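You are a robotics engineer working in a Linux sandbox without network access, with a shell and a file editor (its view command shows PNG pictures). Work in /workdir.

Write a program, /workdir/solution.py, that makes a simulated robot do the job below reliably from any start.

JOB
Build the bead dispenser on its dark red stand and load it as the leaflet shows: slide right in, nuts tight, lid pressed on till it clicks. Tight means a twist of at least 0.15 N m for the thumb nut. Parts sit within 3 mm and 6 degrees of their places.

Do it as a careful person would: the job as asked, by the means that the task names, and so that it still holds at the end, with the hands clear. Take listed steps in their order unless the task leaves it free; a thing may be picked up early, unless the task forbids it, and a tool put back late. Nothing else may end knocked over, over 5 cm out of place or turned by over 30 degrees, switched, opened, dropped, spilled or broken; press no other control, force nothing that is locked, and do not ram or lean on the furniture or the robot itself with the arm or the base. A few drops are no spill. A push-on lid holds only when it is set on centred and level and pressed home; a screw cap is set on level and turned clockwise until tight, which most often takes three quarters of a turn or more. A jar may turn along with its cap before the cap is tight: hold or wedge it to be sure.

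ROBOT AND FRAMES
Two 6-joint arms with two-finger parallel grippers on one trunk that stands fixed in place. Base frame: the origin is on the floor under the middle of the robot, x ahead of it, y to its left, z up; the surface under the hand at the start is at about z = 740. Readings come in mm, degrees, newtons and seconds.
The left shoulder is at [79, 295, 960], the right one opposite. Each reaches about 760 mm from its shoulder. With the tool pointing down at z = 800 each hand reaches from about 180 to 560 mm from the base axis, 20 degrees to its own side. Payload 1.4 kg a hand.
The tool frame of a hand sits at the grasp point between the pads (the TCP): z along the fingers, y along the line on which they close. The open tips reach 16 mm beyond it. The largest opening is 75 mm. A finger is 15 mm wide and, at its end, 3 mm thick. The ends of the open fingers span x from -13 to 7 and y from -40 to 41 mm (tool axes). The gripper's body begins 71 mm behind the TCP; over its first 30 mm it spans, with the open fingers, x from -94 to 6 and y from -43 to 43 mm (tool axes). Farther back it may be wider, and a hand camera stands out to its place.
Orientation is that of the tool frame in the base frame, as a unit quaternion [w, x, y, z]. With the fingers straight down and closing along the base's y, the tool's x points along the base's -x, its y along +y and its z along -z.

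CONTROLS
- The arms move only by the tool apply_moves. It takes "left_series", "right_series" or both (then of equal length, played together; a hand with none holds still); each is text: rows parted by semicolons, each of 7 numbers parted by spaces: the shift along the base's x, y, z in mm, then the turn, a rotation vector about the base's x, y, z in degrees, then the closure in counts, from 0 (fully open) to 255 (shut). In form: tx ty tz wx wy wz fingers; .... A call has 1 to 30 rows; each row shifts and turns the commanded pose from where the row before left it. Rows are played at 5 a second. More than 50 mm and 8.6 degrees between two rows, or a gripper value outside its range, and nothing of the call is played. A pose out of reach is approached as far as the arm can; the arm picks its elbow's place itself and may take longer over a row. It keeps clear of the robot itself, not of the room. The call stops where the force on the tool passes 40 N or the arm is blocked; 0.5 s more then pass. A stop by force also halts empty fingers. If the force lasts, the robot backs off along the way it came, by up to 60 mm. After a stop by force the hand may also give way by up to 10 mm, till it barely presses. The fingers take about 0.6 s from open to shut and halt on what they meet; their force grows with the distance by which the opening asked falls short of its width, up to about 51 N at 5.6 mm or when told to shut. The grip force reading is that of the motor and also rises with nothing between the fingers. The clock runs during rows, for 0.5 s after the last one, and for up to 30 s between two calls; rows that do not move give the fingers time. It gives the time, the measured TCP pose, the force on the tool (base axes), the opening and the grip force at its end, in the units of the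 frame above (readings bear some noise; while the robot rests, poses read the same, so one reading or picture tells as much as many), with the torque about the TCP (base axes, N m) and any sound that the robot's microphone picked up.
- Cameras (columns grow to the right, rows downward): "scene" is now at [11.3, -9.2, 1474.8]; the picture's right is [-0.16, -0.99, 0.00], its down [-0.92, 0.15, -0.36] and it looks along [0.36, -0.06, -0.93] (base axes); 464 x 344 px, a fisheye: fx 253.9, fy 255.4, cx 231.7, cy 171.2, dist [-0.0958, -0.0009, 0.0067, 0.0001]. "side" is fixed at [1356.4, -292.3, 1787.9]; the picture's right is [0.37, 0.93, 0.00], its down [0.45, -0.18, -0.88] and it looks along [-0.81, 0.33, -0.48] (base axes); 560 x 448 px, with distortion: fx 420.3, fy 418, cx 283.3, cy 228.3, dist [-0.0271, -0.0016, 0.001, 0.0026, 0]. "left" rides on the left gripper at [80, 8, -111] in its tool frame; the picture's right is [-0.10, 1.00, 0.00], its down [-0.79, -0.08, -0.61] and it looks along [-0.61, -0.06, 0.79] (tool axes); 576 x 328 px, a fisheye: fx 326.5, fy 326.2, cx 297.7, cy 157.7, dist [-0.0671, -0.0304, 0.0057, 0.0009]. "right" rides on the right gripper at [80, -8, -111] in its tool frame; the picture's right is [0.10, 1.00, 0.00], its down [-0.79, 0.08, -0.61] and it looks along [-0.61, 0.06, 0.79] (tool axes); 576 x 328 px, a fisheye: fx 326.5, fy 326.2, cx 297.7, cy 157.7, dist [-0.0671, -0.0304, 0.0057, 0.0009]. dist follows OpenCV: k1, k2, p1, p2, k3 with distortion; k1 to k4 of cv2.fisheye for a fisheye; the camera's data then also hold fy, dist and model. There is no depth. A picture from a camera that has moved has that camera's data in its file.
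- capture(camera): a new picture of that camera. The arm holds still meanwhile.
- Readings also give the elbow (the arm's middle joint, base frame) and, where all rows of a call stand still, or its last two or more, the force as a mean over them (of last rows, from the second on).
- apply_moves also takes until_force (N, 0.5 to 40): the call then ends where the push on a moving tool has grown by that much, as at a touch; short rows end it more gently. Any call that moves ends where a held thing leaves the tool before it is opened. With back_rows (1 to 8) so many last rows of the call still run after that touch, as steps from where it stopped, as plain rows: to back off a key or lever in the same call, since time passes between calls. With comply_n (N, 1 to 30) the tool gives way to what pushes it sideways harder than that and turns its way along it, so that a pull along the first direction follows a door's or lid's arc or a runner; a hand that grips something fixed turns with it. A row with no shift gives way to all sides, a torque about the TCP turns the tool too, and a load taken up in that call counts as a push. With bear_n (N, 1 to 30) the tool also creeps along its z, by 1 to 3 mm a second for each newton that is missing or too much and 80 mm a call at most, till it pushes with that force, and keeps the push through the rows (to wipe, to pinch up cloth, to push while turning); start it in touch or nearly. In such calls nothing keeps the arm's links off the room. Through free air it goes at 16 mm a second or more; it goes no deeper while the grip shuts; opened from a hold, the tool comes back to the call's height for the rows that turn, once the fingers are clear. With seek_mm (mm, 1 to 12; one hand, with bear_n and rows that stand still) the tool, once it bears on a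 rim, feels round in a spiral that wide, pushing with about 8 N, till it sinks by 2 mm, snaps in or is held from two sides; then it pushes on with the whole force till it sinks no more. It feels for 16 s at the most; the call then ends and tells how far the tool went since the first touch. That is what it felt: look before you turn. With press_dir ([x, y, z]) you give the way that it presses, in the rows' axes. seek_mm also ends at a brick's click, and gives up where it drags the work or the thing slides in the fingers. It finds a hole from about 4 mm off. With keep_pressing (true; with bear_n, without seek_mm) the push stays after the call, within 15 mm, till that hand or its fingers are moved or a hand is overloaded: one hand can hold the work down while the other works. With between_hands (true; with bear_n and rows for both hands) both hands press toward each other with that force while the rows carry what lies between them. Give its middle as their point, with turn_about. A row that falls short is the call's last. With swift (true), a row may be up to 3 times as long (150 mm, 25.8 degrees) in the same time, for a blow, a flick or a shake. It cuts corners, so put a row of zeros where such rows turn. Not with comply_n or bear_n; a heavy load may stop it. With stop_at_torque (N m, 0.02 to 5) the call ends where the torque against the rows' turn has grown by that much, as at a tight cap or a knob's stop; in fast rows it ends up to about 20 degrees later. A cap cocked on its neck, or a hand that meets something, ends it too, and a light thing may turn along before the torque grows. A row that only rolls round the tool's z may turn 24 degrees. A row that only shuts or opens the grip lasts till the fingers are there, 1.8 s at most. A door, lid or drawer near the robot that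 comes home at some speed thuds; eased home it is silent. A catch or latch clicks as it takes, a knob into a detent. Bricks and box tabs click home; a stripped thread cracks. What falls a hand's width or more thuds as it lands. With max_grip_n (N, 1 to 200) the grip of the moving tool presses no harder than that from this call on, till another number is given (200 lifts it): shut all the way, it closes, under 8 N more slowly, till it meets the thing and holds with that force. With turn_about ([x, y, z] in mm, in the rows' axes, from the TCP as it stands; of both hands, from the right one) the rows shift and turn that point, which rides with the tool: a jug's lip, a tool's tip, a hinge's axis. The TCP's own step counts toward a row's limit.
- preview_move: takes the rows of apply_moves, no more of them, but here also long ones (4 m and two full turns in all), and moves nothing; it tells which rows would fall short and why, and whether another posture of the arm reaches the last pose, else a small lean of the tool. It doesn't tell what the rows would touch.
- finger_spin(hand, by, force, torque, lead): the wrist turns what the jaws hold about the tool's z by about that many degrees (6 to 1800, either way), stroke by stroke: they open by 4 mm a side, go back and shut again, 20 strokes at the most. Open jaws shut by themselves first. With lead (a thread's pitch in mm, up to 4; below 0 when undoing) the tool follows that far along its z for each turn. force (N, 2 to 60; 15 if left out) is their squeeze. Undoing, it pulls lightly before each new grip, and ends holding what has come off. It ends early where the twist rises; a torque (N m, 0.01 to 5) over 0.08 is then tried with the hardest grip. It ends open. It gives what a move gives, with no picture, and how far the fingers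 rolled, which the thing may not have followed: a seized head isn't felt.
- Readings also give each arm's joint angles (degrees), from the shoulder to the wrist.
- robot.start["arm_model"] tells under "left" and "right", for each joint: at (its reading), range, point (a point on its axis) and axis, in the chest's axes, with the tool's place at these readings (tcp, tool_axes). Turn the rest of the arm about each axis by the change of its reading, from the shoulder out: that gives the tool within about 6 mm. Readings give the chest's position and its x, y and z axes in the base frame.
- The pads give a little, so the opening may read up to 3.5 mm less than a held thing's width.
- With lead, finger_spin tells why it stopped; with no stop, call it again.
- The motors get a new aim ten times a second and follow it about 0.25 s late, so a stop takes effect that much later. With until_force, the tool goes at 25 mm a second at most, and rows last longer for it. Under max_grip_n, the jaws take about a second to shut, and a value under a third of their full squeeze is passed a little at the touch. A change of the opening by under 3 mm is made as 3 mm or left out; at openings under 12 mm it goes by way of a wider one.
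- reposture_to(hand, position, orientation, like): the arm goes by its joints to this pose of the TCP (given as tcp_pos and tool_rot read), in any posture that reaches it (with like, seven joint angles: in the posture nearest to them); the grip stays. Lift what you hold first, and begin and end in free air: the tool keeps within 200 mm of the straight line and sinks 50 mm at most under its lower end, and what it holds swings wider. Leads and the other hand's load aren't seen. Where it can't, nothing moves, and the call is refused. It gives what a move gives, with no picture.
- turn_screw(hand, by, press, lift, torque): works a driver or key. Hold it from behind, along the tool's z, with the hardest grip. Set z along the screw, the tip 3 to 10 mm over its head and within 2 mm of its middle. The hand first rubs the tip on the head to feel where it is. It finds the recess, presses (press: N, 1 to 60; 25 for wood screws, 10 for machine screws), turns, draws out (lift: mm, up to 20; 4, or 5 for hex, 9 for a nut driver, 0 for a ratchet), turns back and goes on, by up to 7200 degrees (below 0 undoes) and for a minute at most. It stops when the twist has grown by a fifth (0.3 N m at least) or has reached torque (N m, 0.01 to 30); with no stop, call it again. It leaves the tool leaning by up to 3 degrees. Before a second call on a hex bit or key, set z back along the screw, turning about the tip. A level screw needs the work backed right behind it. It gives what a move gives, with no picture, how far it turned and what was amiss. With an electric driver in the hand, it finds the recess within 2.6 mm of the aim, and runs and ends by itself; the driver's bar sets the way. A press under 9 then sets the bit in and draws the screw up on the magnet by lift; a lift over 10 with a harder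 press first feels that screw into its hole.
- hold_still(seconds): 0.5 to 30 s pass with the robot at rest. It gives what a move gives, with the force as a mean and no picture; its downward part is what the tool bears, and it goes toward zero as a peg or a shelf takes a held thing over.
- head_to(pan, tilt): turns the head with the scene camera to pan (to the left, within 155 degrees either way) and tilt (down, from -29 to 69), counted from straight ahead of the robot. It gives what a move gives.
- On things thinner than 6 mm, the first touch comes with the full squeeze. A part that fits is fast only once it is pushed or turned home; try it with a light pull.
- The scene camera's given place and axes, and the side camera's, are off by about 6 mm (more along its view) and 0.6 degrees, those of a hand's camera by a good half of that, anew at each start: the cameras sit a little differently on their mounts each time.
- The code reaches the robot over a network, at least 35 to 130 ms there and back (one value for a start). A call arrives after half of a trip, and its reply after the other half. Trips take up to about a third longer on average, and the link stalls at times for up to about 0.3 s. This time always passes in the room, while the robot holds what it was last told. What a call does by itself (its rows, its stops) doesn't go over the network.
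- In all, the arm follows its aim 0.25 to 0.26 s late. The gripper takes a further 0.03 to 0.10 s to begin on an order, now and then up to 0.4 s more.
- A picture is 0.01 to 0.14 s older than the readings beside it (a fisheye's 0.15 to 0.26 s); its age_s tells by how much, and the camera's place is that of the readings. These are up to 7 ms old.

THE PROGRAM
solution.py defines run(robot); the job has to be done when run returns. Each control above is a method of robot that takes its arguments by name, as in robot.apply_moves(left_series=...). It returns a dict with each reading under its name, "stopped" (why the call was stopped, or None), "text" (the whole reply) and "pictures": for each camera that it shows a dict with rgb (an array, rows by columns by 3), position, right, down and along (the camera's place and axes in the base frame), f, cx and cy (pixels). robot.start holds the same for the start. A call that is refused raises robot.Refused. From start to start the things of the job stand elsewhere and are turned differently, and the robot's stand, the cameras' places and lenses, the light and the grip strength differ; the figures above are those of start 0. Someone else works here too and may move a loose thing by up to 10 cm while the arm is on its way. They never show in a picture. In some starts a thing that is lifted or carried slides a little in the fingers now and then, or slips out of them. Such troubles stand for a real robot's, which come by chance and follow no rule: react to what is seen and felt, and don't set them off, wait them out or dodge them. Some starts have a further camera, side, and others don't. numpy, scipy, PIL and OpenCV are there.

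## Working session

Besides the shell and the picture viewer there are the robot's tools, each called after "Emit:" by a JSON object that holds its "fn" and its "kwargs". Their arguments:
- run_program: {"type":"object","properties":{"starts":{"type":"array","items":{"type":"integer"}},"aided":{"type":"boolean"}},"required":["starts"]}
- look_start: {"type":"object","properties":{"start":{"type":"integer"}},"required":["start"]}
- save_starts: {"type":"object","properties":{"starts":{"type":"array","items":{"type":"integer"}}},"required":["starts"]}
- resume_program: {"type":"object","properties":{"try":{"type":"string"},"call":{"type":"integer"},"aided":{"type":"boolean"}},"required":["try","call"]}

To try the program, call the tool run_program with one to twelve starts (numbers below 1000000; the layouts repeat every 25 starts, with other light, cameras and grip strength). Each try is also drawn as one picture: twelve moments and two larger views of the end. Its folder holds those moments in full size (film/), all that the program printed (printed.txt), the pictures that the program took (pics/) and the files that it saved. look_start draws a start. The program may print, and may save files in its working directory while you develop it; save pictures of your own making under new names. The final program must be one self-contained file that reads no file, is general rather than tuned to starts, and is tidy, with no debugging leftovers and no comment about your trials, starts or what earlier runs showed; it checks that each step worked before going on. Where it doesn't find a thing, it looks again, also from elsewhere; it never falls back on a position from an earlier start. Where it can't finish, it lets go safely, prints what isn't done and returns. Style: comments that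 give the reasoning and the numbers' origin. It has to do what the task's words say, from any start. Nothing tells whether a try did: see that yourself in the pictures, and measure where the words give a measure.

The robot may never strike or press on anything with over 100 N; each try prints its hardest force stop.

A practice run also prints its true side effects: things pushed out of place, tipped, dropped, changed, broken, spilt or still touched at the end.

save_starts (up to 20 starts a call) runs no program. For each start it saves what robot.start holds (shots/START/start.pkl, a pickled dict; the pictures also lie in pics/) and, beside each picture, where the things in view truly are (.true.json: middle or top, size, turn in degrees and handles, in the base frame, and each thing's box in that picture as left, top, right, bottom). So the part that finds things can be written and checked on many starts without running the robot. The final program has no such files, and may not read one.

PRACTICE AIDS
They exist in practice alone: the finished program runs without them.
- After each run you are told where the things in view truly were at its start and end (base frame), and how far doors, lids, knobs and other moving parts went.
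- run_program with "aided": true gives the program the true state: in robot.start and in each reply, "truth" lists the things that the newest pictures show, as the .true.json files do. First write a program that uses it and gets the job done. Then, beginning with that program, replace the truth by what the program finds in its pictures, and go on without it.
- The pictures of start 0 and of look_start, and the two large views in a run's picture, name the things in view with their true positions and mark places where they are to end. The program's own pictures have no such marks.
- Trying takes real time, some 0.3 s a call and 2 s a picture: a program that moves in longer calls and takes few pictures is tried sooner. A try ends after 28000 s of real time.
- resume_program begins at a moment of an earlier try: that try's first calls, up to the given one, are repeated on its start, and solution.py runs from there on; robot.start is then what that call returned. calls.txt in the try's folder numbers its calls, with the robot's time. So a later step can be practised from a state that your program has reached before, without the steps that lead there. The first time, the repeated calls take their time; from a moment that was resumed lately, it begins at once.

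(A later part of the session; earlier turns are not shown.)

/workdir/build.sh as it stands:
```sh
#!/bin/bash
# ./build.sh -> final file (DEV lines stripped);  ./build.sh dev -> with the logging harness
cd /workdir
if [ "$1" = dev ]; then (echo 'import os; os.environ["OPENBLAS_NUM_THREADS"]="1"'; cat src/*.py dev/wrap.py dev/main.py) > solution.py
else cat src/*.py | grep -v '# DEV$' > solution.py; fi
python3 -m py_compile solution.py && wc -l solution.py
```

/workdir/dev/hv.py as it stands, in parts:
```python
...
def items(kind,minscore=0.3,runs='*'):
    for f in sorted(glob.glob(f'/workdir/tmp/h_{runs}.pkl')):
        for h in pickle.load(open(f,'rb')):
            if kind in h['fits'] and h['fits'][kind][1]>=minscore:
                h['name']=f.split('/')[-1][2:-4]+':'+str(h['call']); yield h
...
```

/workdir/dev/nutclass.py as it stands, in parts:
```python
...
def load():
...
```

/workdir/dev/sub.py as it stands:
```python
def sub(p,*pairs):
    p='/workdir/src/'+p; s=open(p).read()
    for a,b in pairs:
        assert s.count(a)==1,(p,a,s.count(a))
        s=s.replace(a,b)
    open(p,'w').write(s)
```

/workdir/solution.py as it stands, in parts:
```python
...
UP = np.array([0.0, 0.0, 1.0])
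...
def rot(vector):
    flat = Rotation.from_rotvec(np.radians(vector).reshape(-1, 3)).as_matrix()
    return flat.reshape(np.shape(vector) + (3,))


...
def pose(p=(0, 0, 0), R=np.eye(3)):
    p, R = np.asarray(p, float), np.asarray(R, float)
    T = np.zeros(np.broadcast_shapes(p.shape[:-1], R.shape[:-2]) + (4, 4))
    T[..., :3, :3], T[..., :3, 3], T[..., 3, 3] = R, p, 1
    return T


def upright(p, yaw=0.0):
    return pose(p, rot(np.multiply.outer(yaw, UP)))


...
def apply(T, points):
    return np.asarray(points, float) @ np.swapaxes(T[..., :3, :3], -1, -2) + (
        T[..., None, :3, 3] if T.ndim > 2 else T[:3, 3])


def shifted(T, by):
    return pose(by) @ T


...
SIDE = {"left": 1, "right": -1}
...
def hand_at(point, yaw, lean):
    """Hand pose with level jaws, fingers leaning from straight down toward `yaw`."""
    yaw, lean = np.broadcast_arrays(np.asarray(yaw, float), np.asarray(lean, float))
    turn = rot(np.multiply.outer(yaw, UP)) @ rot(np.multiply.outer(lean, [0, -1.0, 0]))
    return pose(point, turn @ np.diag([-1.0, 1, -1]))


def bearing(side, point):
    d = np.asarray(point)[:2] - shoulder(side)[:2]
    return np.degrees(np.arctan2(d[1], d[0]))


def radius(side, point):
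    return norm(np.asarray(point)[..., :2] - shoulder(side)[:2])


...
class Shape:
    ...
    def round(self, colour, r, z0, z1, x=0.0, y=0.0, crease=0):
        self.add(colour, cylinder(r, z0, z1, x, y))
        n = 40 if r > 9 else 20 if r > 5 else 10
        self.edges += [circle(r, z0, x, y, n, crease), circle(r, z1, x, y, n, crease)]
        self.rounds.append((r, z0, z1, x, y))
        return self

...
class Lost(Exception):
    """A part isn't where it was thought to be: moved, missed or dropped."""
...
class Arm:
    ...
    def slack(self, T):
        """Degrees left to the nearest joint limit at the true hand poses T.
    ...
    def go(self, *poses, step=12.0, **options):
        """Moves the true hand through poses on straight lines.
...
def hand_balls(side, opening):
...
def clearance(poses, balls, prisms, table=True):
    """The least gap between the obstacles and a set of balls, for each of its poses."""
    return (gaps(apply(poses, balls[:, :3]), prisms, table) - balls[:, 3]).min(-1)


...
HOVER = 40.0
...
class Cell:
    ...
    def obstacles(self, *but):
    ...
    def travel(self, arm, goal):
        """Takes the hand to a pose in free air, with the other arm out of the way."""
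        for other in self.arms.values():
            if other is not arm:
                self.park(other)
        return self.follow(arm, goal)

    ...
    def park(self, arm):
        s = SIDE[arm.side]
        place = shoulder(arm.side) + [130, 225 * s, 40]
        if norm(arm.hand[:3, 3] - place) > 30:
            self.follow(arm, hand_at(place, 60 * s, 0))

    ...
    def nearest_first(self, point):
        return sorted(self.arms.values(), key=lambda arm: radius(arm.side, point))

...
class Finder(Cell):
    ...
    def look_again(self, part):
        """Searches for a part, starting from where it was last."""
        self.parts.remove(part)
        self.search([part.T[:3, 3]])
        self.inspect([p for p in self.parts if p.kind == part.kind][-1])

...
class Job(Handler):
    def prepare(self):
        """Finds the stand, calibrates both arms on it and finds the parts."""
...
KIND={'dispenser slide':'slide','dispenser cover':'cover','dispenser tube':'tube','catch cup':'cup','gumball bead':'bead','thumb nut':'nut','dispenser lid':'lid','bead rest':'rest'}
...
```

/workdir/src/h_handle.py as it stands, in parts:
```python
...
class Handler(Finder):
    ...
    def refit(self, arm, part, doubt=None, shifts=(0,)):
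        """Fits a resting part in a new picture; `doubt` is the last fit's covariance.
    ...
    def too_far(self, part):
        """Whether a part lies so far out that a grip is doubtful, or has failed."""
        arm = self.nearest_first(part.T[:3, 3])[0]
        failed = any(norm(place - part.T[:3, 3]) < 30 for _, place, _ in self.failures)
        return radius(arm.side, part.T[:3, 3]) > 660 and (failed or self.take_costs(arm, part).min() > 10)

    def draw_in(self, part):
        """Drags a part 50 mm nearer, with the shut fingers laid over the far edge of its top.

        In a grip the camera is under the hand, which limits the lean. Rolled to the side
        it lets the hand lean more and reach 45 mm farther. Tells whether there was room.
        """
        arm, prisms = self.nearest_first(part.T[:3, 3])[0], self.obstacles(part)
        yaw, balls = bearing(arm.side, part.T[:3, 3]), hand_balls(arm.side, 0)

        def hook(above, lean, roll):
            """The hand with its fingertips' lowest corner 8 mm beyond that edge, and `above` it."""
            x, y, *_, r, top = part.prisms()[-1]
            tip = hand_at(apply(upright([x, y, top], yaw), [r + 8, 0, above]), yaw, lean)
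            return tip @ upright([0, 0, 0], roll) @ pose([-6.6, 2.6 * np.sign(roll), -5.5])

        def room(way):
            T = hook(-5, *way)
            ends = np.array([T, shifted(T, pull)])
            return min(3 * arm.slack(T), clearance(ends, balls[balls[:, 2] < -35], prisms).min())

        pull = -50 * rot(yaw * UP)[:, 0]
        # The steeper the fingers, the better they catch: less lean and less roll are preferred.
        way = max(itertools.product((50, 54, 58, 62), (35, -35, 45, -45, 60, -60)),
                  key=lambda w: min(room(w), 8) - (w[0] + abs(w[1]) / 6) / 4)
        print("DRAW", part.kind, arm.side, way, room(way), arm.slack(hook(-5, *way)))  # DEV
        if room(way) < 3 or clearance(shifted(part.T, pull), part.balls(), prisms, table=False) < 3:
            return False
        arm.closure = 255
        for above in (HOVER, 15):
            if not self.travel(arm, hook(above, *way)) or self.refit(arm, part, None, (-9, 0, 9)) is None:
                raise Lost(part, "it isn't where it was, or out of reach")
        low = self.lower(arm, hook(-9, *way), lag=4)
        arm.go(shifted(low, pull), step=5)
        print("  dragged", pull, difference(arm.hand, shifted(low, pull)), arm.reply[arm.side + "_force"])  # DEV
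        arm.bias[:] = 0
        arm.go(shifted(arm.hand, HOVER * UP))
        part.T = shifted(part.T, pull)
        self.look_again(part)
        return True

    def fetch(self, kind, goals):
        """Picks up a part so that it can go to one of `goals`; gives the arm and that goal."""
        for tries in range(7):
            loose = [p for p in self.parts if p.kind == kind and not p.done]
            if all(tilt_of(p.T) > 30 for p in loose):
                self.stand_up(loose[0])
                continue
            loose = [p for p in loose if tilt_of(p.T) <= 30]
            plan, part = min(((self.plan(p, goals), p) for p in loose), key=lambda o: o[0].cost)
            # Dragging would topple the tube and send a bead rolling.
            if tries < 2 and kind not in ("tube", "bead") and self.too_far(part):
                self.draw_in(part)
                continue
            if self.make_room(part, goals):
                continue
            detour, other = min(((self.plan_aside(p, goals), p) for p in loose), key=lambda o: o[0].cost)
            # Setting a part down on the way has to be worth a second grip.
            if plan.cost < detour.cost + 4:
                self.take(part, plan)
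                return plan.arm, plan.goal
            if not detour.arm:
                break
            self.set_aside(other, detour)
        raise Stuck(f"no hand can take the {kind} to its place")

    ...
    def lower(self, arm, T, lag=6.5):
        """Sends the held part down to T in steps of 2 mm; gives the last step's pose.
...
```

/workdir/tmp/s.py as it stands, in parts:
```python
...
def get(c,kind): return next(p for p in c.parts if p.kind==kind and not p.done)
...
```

```bash
cd /workdir; for s in 24 49; do sed -n '/START/,$p' runs/043_start$s/out.txt | awk '/low/{gsub(/[\[\]]/," "); printf "%s:%s ", $2,$5; next} {print "\n" $0}' | grep -v '^$' | grep -v "^True" | cut -c1-330; done
```

```text
START [([735.0, -90.0, 746.0], 0)] #41
STEP lean 45 16.871862396283053 #41
25.6:1.28 23.6:0.76 21.7:0.83 19.7:0.75 17.7:1.5 15.8:0.41 13.8:0.8 11.8:-0.15 9.8:1.04 7.9:0.92 5.9:2.45 3.9:3.82 2.0:5.19 0.0:6.67 
STEP lean 52 20.19941725837303 #60
29.7:1.55 27.7:1.83 25.7:1.78 23.7:1.58 21.8:1.17 19.8:1.82 17.8:2.32 15.8:2.52 13.8:2.12 11.9:1.92 9.9:1.4 7.9:0.85 5.9:2.41 4.0:3.95 2.0:5.68 0.0:7.36 
STEP lean 56 21.730018846367177 #80
41.5:1.98 39.5:1.76 37.5:2.04 35.6:2.23 33.6:2.41 31.6:2.26 29.6:3.13 27.7:2.04 25.7:2.43 23.7:1.93 21.7:3.08 19.8:2.1 17.8:1.19 15.8:1.33 13.8:2.3 11.9:2.49 9.9:2.28 7.9:1.87 5.9:3.54 4.0:4.33 2.0:4.74 0.0:4.83 
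STEP lean 60 23.020984525305682 #106
53.0:2.15 51.0:3.32 49.1:2.6 47.1:2.26 45.2:2.35 43.2:1.62 41.2:1.3 39.3:1.16 37.3:1.22 35.3:1.29 33.4:2.13 31.4:2.41 29.5:2.38 27.5:1.96 25.5:1.63 23.6:2.49 21.6:2.46 19.6:2.83 17.7:3.7 15.7:4.17 13.7:5.45 11.8:6.12 
STEP lean 66 24.528881946346175 #132
68.3:1.96 66.4:2.32 64.4:1.98 62.4:2.33 60.5:1.99 58.5:1.65 56.6:1.41 54.6:1.97 52.7:1.53 50.7:3.43 48.8:3.02 46.8:3.97 44.9:3.54 42.9:1.61 41.0:0.86 39.0:2.42 37.1:1.68 35.1:3.03 33.2:4.38 31.2:5.43 29.3:6.2 
STEP hook 705.7385427346541 7.65016340858462 8.333753821429225 #157
  refit 0.79 0.79 53 [ 4.21 -8.42 -1.97 -0.23  0.02 -0.  ] #159
  refit 0.91 0.91 70 [ 0.33  0.34 -0.44 -0.32 -0.14  0.  ] #161
22.6:2.14 20.7:1.55 18.8:0.94 16.9:1.32 15.1:0.5 13.2:0.5 11.3:1.56 9.4:0.45 7.5:-0.25 5.6:1.21 3.8:0.71 1.9:2.87 0.0:4.33 
joints [ 20.43  80.91  45.88 -14.11  90.62 -43.41] #174
dragged [ 2.37  0.2   4.67  0.3  -1.37  0.06] [6.3, 2.9, -1.4] #176
  cand lid [(np.float64(0.73), array([ 713., -100.,  740.]), 0)] #182
AFTER hook [([716.0, -97.0, 746.0], 0)] #185
STEP hook2 682.8500257670072 10.175785984725266 10.440344774019875 #185
  refit 0.86 0.86 45 [ 5.9  -6.67 -2.53 -0.13  0.06 -0.  ] #188
  refit 0.86 0.86 70 [ 0.3   0.47 -0.52 -0.41 -0.07  0.  ] #190
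23.3:2.08 21.3:1.07 19.4:1.38 17.5:1.21 15.5:0.38 13.6:0.12 11.6:0.76 9.7:0.68 7.8:1.01 5.8:0.76 3.9:0.61 1.9:0.73 0.0:2.65 
joints [ 19.61  76.03  51.52 -10.34  89.91 -33.33] #203
dragged [ 3.64  1.48  4.23  0.33 -1.05  0.24] [6.3, 3.1, -0.8] #205
  cand lid [(np.float64(0.72), array([ 695., -107.,  739.]), 0)] #211
AFTER hook2 [([698.0, -104.0, 746.0], 0)] #214
STEP hook3 663.533967464114 17.54115087717442 18.374313092000616 #214
  refit 0.86 0.86 72 [ 4.75 -5.63 -1.58 -0.38  0.05 -0.  ] #216
  refit 0.84 0.84 70 [-1.04 -0.47 -0.56 -0.26 -0.04  0.  ] #218
22.2:1.8 20.4:1.16 18.5:1.72 16.7:2.58 14.8:0.63 13.0:2.28 11.1:2.53 9.3:2.68 7.4:3.36 5.6:2.62 3.7:1.08 1.9:2.61 0.0:4.26 
joints [ 21.45  71.42  75.34 -39.53  91.9  -57.96] #231
dragged [ 2.95 -0.29  6.04  0.31 -1.44 -0.1 ] [5.9, 1.7, -1.2] #233
  cand lid [(np.float64(0.73), array([ 676., -113.,  739.]), 0)] #239
AFTER hook3 [([680.0, -111.0, 746.0], 0)] #242
cpu 17.762935755 #242
START [([735.0, -90.0, 746.0], 0)] #40
STEP lean 45 16.032185155585278 #40
26.9:1.94 25.0:2.36 23.1:1.11 21.2:1.34 19.2:0.45 17.3:0.39 15.4:1.32 13.5:1.14 11.5:1.17 9.6:0.96 7.7:1.08 5.8:3.09 3.8:4.03 1.9:5.55 0.0:7.37 
STEP lean 52 19.470377982323242 #59
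31.7:2.18 29.8:0.99 27.8:1.17 25.8:1.07 23.8:2.05 21.8:1.73 19.8:1.82 17.9:2.4 15.9:2.11 13.9:0.62 11.9:1.39 9.9:1.58 7.9:1.97 6.0:2.82 4.0:4. 2.0:5.64 0.0:7.47 
STEP lean 56 21.042510009531313 #80
44.3:1.25 42.4:3.07 40.4:4.08 38.5:4.71 36.6:3.85 34.7:2.79 32.7:2.53 30.8:2.56 28.9:1.78 27.0:3.29 25.0:2.95 23.1:4.17 21.2:4.02 19.3:3.95 17.3:2.96 15.4:4.67 13.5:5.09 11.6:4.83 9.6:4.09 7.7:3.33 5.8:3.56 3.9:4.4 1.9:5.32 0.0:6.46 
STEP lean 60 22.365884958550826 #108
53.7:2.19 51.8:3.08 49.8:3.67 47.8:2.38 45.8:2.47 43.8:2.47 41.8:3.46 39.8:2.86 37.8:4.35 35.8:3.96 33.8:2.27 31.8:2.66 29.9:3.54 27.9:3.53 25.9:3.81 23.9:3.71 21.9:4.5 19.9:4.51 17.9:3.72 15.9:4.41 13.9:5.32 11.9:6.22 
STEP lean 66 23.911122305794063 #134
67.7:1.89 65.7:2.19 63.7:2.68 61.8:2.4 59.8:3.19 57.8:3.39 55.8:3.1 53.8:2.8 51.8:2.9 49.8:2.39 47.8:3.37 45.8:3.56 43.8:3.86 41.8:3.18 39.8:2.09 37.9:1.49 35.9:2.98 33.9:3.26 31.9:4.66 29.9:6.15 
STEP hook 696.8938615469044 7.826153034173115 8.493164930881006 #158
  refit 0.9 0.9 42 [ 4.72 -6.65 -0.51 -0.18  0.06 -0.  ] #160
  refit 0.87 0.87 70 [ 0.43 -0.05 -0.09 -0.43 -0.1   0.  ] #162
28.2:-5.66 26.3:1.95 24.4:-2.53 22.5:0.02 20.7:-0.71 18.8:-1.03 16.9:-1.14 15.0:-1.26 13.1:0.19 11.3:1.87 9.4:-1.24 7.5:-2.62 5.6:-0.56 3.8:1.8 1.9:1.4 0.0:3.36 
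joints [ 20.66  81.21  45.03 -13.1   91.62 -42.28] #178
dragged [ 2.71 -0.4   4.8   0.34 -1.31 -0.26] [6.8, 2.6, -1.1] #180
  cand lid [(np.float64(0.77), array([ 706., -112.,  739.]), 0)] #186
AFTER hook [([715.0, -97.0, 746.0], 0)] #189
STEP hook2 672.9137914406749 10.564401691243328 10.816814213452707 #189
  refit 0.91 0.91 41 [ 7.25 -6.23 -0.44 -0.11  0.07 -0.  ] #192
  refit 0.88 0.88 70 [ 0.16  0.65 -0.5  -0.42 -0.03  0.  ] #194
25.4:0.8 23.4:0.97 21.5:0.33 19.5:1.68 17.6:1.35 15.6:0.13 13.7:0.27 11.7:0.43 9.8:0.15 7.8:0.8 5.9:-0.33 3.9:1.09 2.0:1.23 0.0:1.9 
joints [ 19.87  76.04  51.41  -9.93  90.56 -32.66] #208
dragged [ 2.21 -1.22  4.05  0.04 -1.12 -0.3 ] [8.0, 2.5, -2.5] #210
  cand lid [(np.float64(0.77), array([ 685., -119.,  739.]), 0)] #216
AFTER hook2 [([693.0, -105.0, 746.0], 0)] #219
STEP hook3 650.5107211488005 18.179579865419466 18.995287016035874 #219
  refit 0.9 0.9 70 [ 4.91 -5.55 -0.14 -0.35  0.02 -0.  ] #221
  refit 0.86 0.86 71 [-0.54 -0.07 -0.01 -0.28  0.06 -0.  ] #223
25.4:1.21 23.4:2.45 21.5:1.51 19.5:0.87 17.6:0.82 15.6:1.18 13.7:3.01 11.7:2.39 9.8:2.55 7.8:2.72 5.9:1.68 3.9:2.41 2.0:3.09 0.0:4.61 
joints [ 21.87  70.46  77.15 -40.14  92.68 -57.11] #237
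dragged [ 4.34  0.43  5.78  0.49 -1.69  0.07] [4.9, 1.7, -2.1] #239
  cand lid [(np.float64(0.77), array([ 667., -127.,  739.]), 0)] #245
AFTER hook3 [([676.0, -112.0, 746.0], 0)] #248
cpu 17.646323633 #248
```

```bash
cd /workdir; cat > /tmp/e.py <<'EOF'
from sub import sub
s=open('/workdir/src/h_handle.py').read()
a=s.index('    def draw_in(self, part):'); b=s.index('    def fetch(self')
new='''    def draw_in(self, part):
        """Drags a part 50 mm nearer with the shut fingers laid over its far edge, if there is room.

        In a grip the camera is under the hand, which limits the lean. Rolled to
        the side it lets the hand lean more and reach about 50 mm farther.
        """
        arm, prisms = self.nearest_first(part.T[:3, 3])[0], self.obstacles(part)
        yaw, balls = bearing(arm.side, part.T[:3, 3]), hand_balls(arm.side, 0)
        pull = -55 * rot(yaw * UP)[:, 0]

        def hook(above, lean, roll):
            """The hand with the fingertips' lowest corner 5 mm beyond that edge, and `above` it."""
            x, y, *_, r, top = part.prisms()[-1]
            tip = hand_at(apply(upright([x, y, top], yaw), [r + 5, 0, above]), yaw, lean)
            return tip @ upright([0, 0, 0], roll) @ pose([-6.6, 2.6 * np.sign(roll), -5.5])

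        def room(way):
            T = hook(-4, *way)
            ends = np.array([T, shifted(T, pull)])
            return min(arm.slack(T), clearance(ends, balls[balls[:, 2] < -35], prisms).min() + 2)

        # The steeper the fingers, the better they catch: less lean and less roll are preferred.
        way = max(itertools.product((54, 58, 62, 66), (35, -35, 45, -45, 60, -60)),
                  key=lambda w: min(room(w), 7) - w[0] / 6 - abs(w[1]) / 40)
        print("DRAW", part.kind, arm.side, way, room(way), arm.slack(hook(-4, *way)))  # DEV
        if room(way) < 2 or clearance(shifted(part.T, pull), part.balls(), prisms, table=False) < 3:
            return False
        arm.closure = 255
        for above in (HOVER, 15):
            if not self.travel(arm, hook(above, *way)) or self.refit(arm, part, None, (-9, 0, 9)) is None:
                raise Lost(part, "it isn't where it was, or out of reach")
        arm.go(shifted(self.lower(arm, hook(-10, *way), lag=4), pull), step=5)
        arm.bias[:] = 0
        arm.go(shifted(arm.hand, HOVER * UP))
        part.T = shifted(part.T, pull)
        self.look_again(part)
        return True

'''
open('/workdir/src/h_handle.py','w').write(s[:a]+new+s[b:])
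sub('h_handle.py',('''            # Dragging would topple the tube and send a bead rolling.
            if tries < 2 and kind not in ("tube", "bead") and self.too_far(part):
                self.draw_in(part)
                continue
''','''            # Dragging would topple the tube and send a bead rolling.
            if tries < 2 and kind not in ("tube", "bead") and self.too_far(part) and self.draw_in(part):
                continue
'''))
EOF
cd dev; PYTHONPATH=. python3 /tmp/e.py; cd ..; cat > dev/farlid.py <<'EOF'

def _farlid(robot):
    job=Job(robot); job.prepare()
    def tru(kind):
        robot.capture(camera='scene'); r=robot.hold_still(seconds=.5)
        return [(t['centre'],t['tilt']) for t in r['truth'] if KIND.get(t['name'])==kind]
    for kind in ('lid','cup','cover','nut','slide'):
        for n in range(2):
            part=max((p for p in job.parts if p.kind==kind),key=lambda p:min(radius(s,p.T[:3,3]) for s in SIDE))
            r=min(radius(s,part.T[:3,3]) for s in SIDE)
            if r<570: break
            for a in job.arms.values(): job.park(a)
            print('STEP',kind,round(r),job.too_far(part),tru(kind))
            try:
                ok=job.draw_in(part)
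                for a in job.arms.values(): job.park(a)
                print('AFTER',ok,tru(kind)); break
            except Lost as e:
                print('Lost',e); job.look_again(e.part)
_run=_farlid
EOF
./build.sh dev; cat dev/farlid.py >> solution.py; python3 - <<'EOF'
import json,glob,numpy as np
import re,os
# far parts per layout
for s in range(25):
    fs=glob.glob(f'/workdir/shots/{s}/pics/*.true.json')
    seen={}
    for f in fs:
        d=json.load(open(f))
        d=d if isinstance(d,list) else d.get('things',d)
        for t in d:
            c=t.get('centre') or t.get('middle')
            if c is None: continue
            if any(k in t['name'] for k in ('dispenser lid','catch cup','dispenser cover','thumb nut','dispenser slide','gumball','dispenser tube')):
                r=min(np.hypot(c[0]-60,c[1]-y) for y in (300,-300))
                if r>600: seen[(t['name'],round(c[0]),round(c[1]))]=round(r)
    if seen: print(s,[(k[0].split()[-1],v) for k,v in seen.items()])
EOF
```

```text
2396 solution.py
1 [('lid', 627)]
2 [('nut', 654)]
4 [('slide', 639)]
5 [('tube', 602)]
6 [('tube', 636)]
7 [('cover', 601), ('cup', 645)]
8 [('cup', 629)]
9 [('slide', 631), ('cover', 687)]
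10 [('cup', 616)]
12 [('tube', 613)]
14 [('cup', 610)]
15 [('nut', 604), ('lid', 630)]
18 [('lid', 634)]
19 [('tube', 607), ('cup', 651)]
```

Emit:
{"fn": "run_program", "kwargs": {"starts": [74,9,2,19], "aided": true}}

```text
start 74: the program ran to its end; ended at 177 s after 76 calls; force stops 0; side effects: none; picture: runs/044_start74/film.png
truly, at the start (base frame, mm): dispenser slide middle [286.0, 190.0, 759.0], turned 77.0 degrees; dispenser cover middle [360.0, 413.0, 750.0], turned 151.0 degrees; dispenser tube middle [466.0, -64.0, 781.0], turned 10.0 degrees; catch cup middle [650.0, 232.0, 749.0], turned 76.0 degrees; gumball bead middle [590.0, 42.0, 762.0], turned 134.0 degrees; gumball bead middle [569.0, -29.0, 750.0], turned 56.0 degrees; gumball bead middle [704.0, -53.0, 750.0], turned -42.0 degrees; thumb nut middle [409.0, 296.0, 747.0], turned -132.0 degrees; thumb nut middle [550.0, 291.0, 747.0], turned -171.0 degrees; dispenser lid middle [735.0, -90.0, 746.0], turned 53.0 degrees; finished sample tray middle [540.0, 526.0, 782.0], turned 135.0 degrees
truly, at the end (base frame, mm): dispenser slide middle [286.0, 190.0, 759.0], turned 77.0 degrees; dispenser cover middle [360.0, 413.0, 750.0], turned 151.0 degrees; dispenser tube middle [466.0, -64.0, 781.0], turned 10.0 degrees; catch cup middle [650.0, 232.0, 749.0], turned 76.0 degrees; gumball bead middle [590.0, 42.0, 762.0], turned 134.0 degrees; gumball bead middle [569.0, -29.0, 750.0], turned 56.0 degrees; gumball bead middle [704.0, -53.0, 750.0], turned -42.0 degrees; thumb nut middle [409.0, 296.0, 747.0], turned -132.0 degrees; thumb nut middle [550.0, 291.0, 747.0], turned -171.0 degrees; dispenser lid middle [692.0, -102.0, 746.0], turned 53.0 degrees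; finished sample tray middle [540.0, 526.0, 782.0], turned 135.0 degrees

start 9: the program ran to its end; ended at 146 s after 68 calls; force stops 0; side effects: none; picture: runs/044_start9/film.png
truly, at the start (base frame, mm): dispenser slide middle [623.0, -14.0, 759.0], turned -27.0 degrees; dispenser cover middle [741.0, -208.0, 750.0], turned 107.0 degrees; dispenser tube middle [395.0, -518.0, 781.0], turned 140.0 degrees; catch cup middle [238.0, -474.0, 749.0], turned -43.0 degrees; gumball bead middle [345.0, -313.0, 750.0], turned -81.0 degrees; gumball bead middle [371.0, -387.0, 762.0], turned 147.0 degrees; gumball bead middle [355.0, -431.0, 764.0], turned -133.0 degrees; thumb nut middle [440.0, -93.0, 747.0], turned 97.0 degrees; thumb nut middle [579.0, -206.0, 747.0], turned -157.0 degrees; dispenser lid middle [490.0, -439.0, 746.0], turned 141.0 degrees; bead rest middle [388.0, -394.0, 747.0], turned -133.0 degrees; capsule cup middle [286.0, -605.0, 754.0], turned -135.0 degrees; capsule cup middle [203.0, -624.0, 754.0], turned -135.0 degrees; capsule cup middle [258.0, -682.0, 754.0], turned -135.0 degrees; dispenser leaflet middle [632.0, -580.0, 873.0], turned -137.0 degrees; puffy flower charm middle [184.0, -728.0, 746.0], turned -105.0 degrees
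truly, at the end (base frame, mm): dispenser slide middle [585.0, -24.0, 759.0], turned -45.0 degrees; dispenser cover middle [741.0, -208.0, 750.0], turned 107.0 degrees; dispenser tube middle [395.0, -518.0, 781.0], turned 140.0 degrees; catch cup middle [238.0, -474.0, 749.0], turned -43.0 degrees; gumball bead middle [345.0, -313.0, 750.0], turned -81.0 degrees; gumball bead middle [371.0, -387.0, 762.0], turned 147.0 degrees; gumball bead middle [355.0, -431.0, 764.0], turned -133.0 degrees; thumb nut middle [440.0, -93.0, 747.0], turned 97.0 degrees; thumb nut middle [579.0, -206.0, 747.0], turned -157.0 degrees; dispenser lid middle [490.0, -439.0, 746.0], turned 141.0 degrees; capsule cup middle [203.0, -624.0, 754.0], turned -135.0 degrees; capsule cup middle [286.0, -605.0, 754.0], turned -135.0 degrees; capsule cup middle [258.0, -682.0, 754.0], turned -135.0 degrees; puffy flower charm middle [184.0, -728.0, 746.0], turned -105.0 degrees; bead rest middle [388.0, -394.0, 747.0], turned -133.0 degrees; puffy heart charm middle [145.0, -781.0, 746.0], turned -130.0 degrees

start 2: the program ran to its end; ended at 224 s after 105 calls; force stops 0; side effects: none; picture: runs/044_start2/film.png
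truly, at the start (base frame, mm): dispenser slide middle [445.0, 218.0, 759.0], turned 172.0 degrees; dispenser cover middle [643.0, 270.0, 750.0], turned -59.0 degrees; dispenser tube middle [526.0, -206.0, 781.0], turned 151.0 degrees; catch cup middle [576.0, -349.0, 749.0], turned 116.0 degrees; gumball bead middle [418.0, -58.0, 762.0], turned -36.0 degrees; gumball bead middle [382.0, -129.0, 750.0], turned 36.0 degrees; gumball bead middle [472.0, -279.0, 750.0], turned 12.0 degrees; thumb nut middle [493.0, 161.0, 747.0], turned 75.0 degrees; thumb nut middle [682.0, 97.0, 747.0], turned -153.0 degrees; dispenser lid middle [636.0, -162.0, 746.0], turned 64.0 degrees; bead rest middle [425.0, -131.0, 747.0], turned -76.0 degrees; capsule cup middle [585.0, -498.0, 754.0], turned -90.0 degrees
truly, at the end (base frame, mm): dispenser slide middle [445.0, 218.0, 759.0], turned 172.0 degrees; dispenser cover middle [594.0, 274.0, 750.0], turned -59.0 degrees; dispenser tube middle [526.0, -206.0, 781.0], turned 151.0 degrees; catch cup middle [576.0, -349.0, 749.0], turned 116.0 degrees; gumball bead middle [418.0, -58.0, 762.0], turned -36.0 degrees; gumball bead middle [382.0, -129.0, 750.0], turned 36.0 degrees; gumball bead middle [472.0, -279.0, 750.0], turned 12.0 degrees; thumb nut middle [493.0, 161.0, 747.0], turned 75.0 degrees; thumb nut middle [641.0, 111.0, 747.0], turned -152.0 degrees; dispenser lid middle [636.0, -162.0, 746.0], turned 64.0 degrees

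start 19: the program ran to its end; ended at 174 s after 69 calls; force stops 0; side effects: none; picture: runs/044_start19/film.png
truly, at the start (base frame, mm): dispenser slide middle [440.0, 292.0, 759.0], turned 90.0 degrees; dispenser cover middle [582.0, 359.0, 750.0], turned -156.0 degrees; dispenser tube middle [636.0, -110.0, 781.0], turned 0.0 degrees; catch cup middle [656.0, -37.0, 749.0], turned -134.0 degrees; gumball bead middle [506.0, 43.0, 750.0], turned -57.0 degrees; gumball bead middle [421.0, -26.0, 750.0], turned -123.0 degrees; gumball bead middle [399.0, -121.0, 750.0], turned -173.0 degrees; thumb nut middle [393.0, 174.0, 747.0], turned -90.0 degrees; thumb nut middle [587.0, 250.0, 747.0], turned 103.0 degrees; dispenser lid middle [550.0, -45.0, 746.0], turned -157.0 degrees; capsule cup middle [535.0, -348.0, 754.0], turned -90.0 degrees; puffy flower charm middle [594.0, -435.0, 746.0], turned -60.0 degrees; bead rest middle [475.0, -55.0, 747.0], turned -90.0 degrees; capsule cup middle [580.0, -275.0, 754.0], turned -90.0 degrees; puffy heart charm middle [605.0, -500.0, 746.0], turned -85.0 degrees; capsule cup middle [615.0, -350.0, 754.0], turned -90.0 degrees
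truly, at the end (base frame, mm): dispenser slide middle [440.0, 292.0, 759.0], turned 90.0 degrees; dispenser cover middle [582.0, 359.0, 750.0], turned -156.0 degrees; dispenser tube middle [636.0, -110.0, 781.0], turned 0.0 degrees; catch cup middle [611.0, -57.0, 749.0], turned -136.0 degrees; gumball bead middle [506.0, 43.0, 750.0], turned -57.0 degrees; gumball bead middle [421.0, -26.0, 750.0], turned -123.0 degrees; gumball bead middle [399.0, -121.0, 750.0], turned -173.0 degrees; thumb nut middle [393.0, 174.0, 747.0], turned -90.0 degrees; dispenser lid middle [550.0, -45.0, 746.0], turned -157.0 degrees
```

```bash
cd /workdir; for s in 74 9 2 19; do echo == $s; grep -E "STEP|DRAW|AFTER|Lost|LAG|Trace|Error" runs/044_start$s/out.txt | cut -c1-170; done
```

```text
== 74
STEP lid 701 True [([735.0, -90.0, 746.0], 0)] #42
DRAW lid right (58, 60) 7.05755930406217 7.05755930406217 #42
AFTER True [([692.0, -102.0, 746.0], 0)] #72
STEP cup 595 False [([650.0, 232.0, 749.0], 0)] #74
DRAW cup left (54, 35) -23.356672315144298 21.054519782345597 #74
AFTER False [([650.0, 232.0, 749.0], 0)] #76
== 9
STEP cover 694 True [([741.0, -208.0, 750.0], 0)] #37
DRAW cover right (54, 35) -3.140153955587757 4.248220420550621 #37
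AFTER False [([741.0, -208.0, 750.0], 0)] #39
STEP slide 639 False [([623.0, -14.0, 759.0], 0)] #41
DRAW slide right (54, 35) 11.294563203888238 11.294563203888238 #41
AFTER True [([585.0, -24.0, 759.0], 0)] #68
== 2
STEP lid 592 False [([636.0, -162.0, 746.0], 0)] #40
DRAW lid right (54, -60) -10.352628596051813 21.174005081347428 #40
AFTER False [([636.0, -162.0, 746.0], 0)] #42
STEP cover 575 False [([643.0, 270.0, 750.0], 0)] #44
DRAW cover left (54, 35) 22.288693673308114 22.288693673308114 #44
AFTER True [([594.0, 274.0, 750.0], 0)] #70
STEP nut 645 False [([493.0, 161.0, 747.0], 0), ([682.0, 97.0, 747.0], 0)] #72
DRAW nut left (54, -35) 12.088027532925139 13.399464978706897 #72
AFTER True [([493.0, 161.0, 747.0], 0), ([641.0, 111.0, 747.0], 0)] #105
== 19
STEP cup 654 False [([656.0, -37.0, 749.0], 0)] #42
DRAW cup right (54, -35) 12.964848056560045 12.964848056560045 #42
AFTER True [([611.0, -57.0, 749.0], 0)] #69
```

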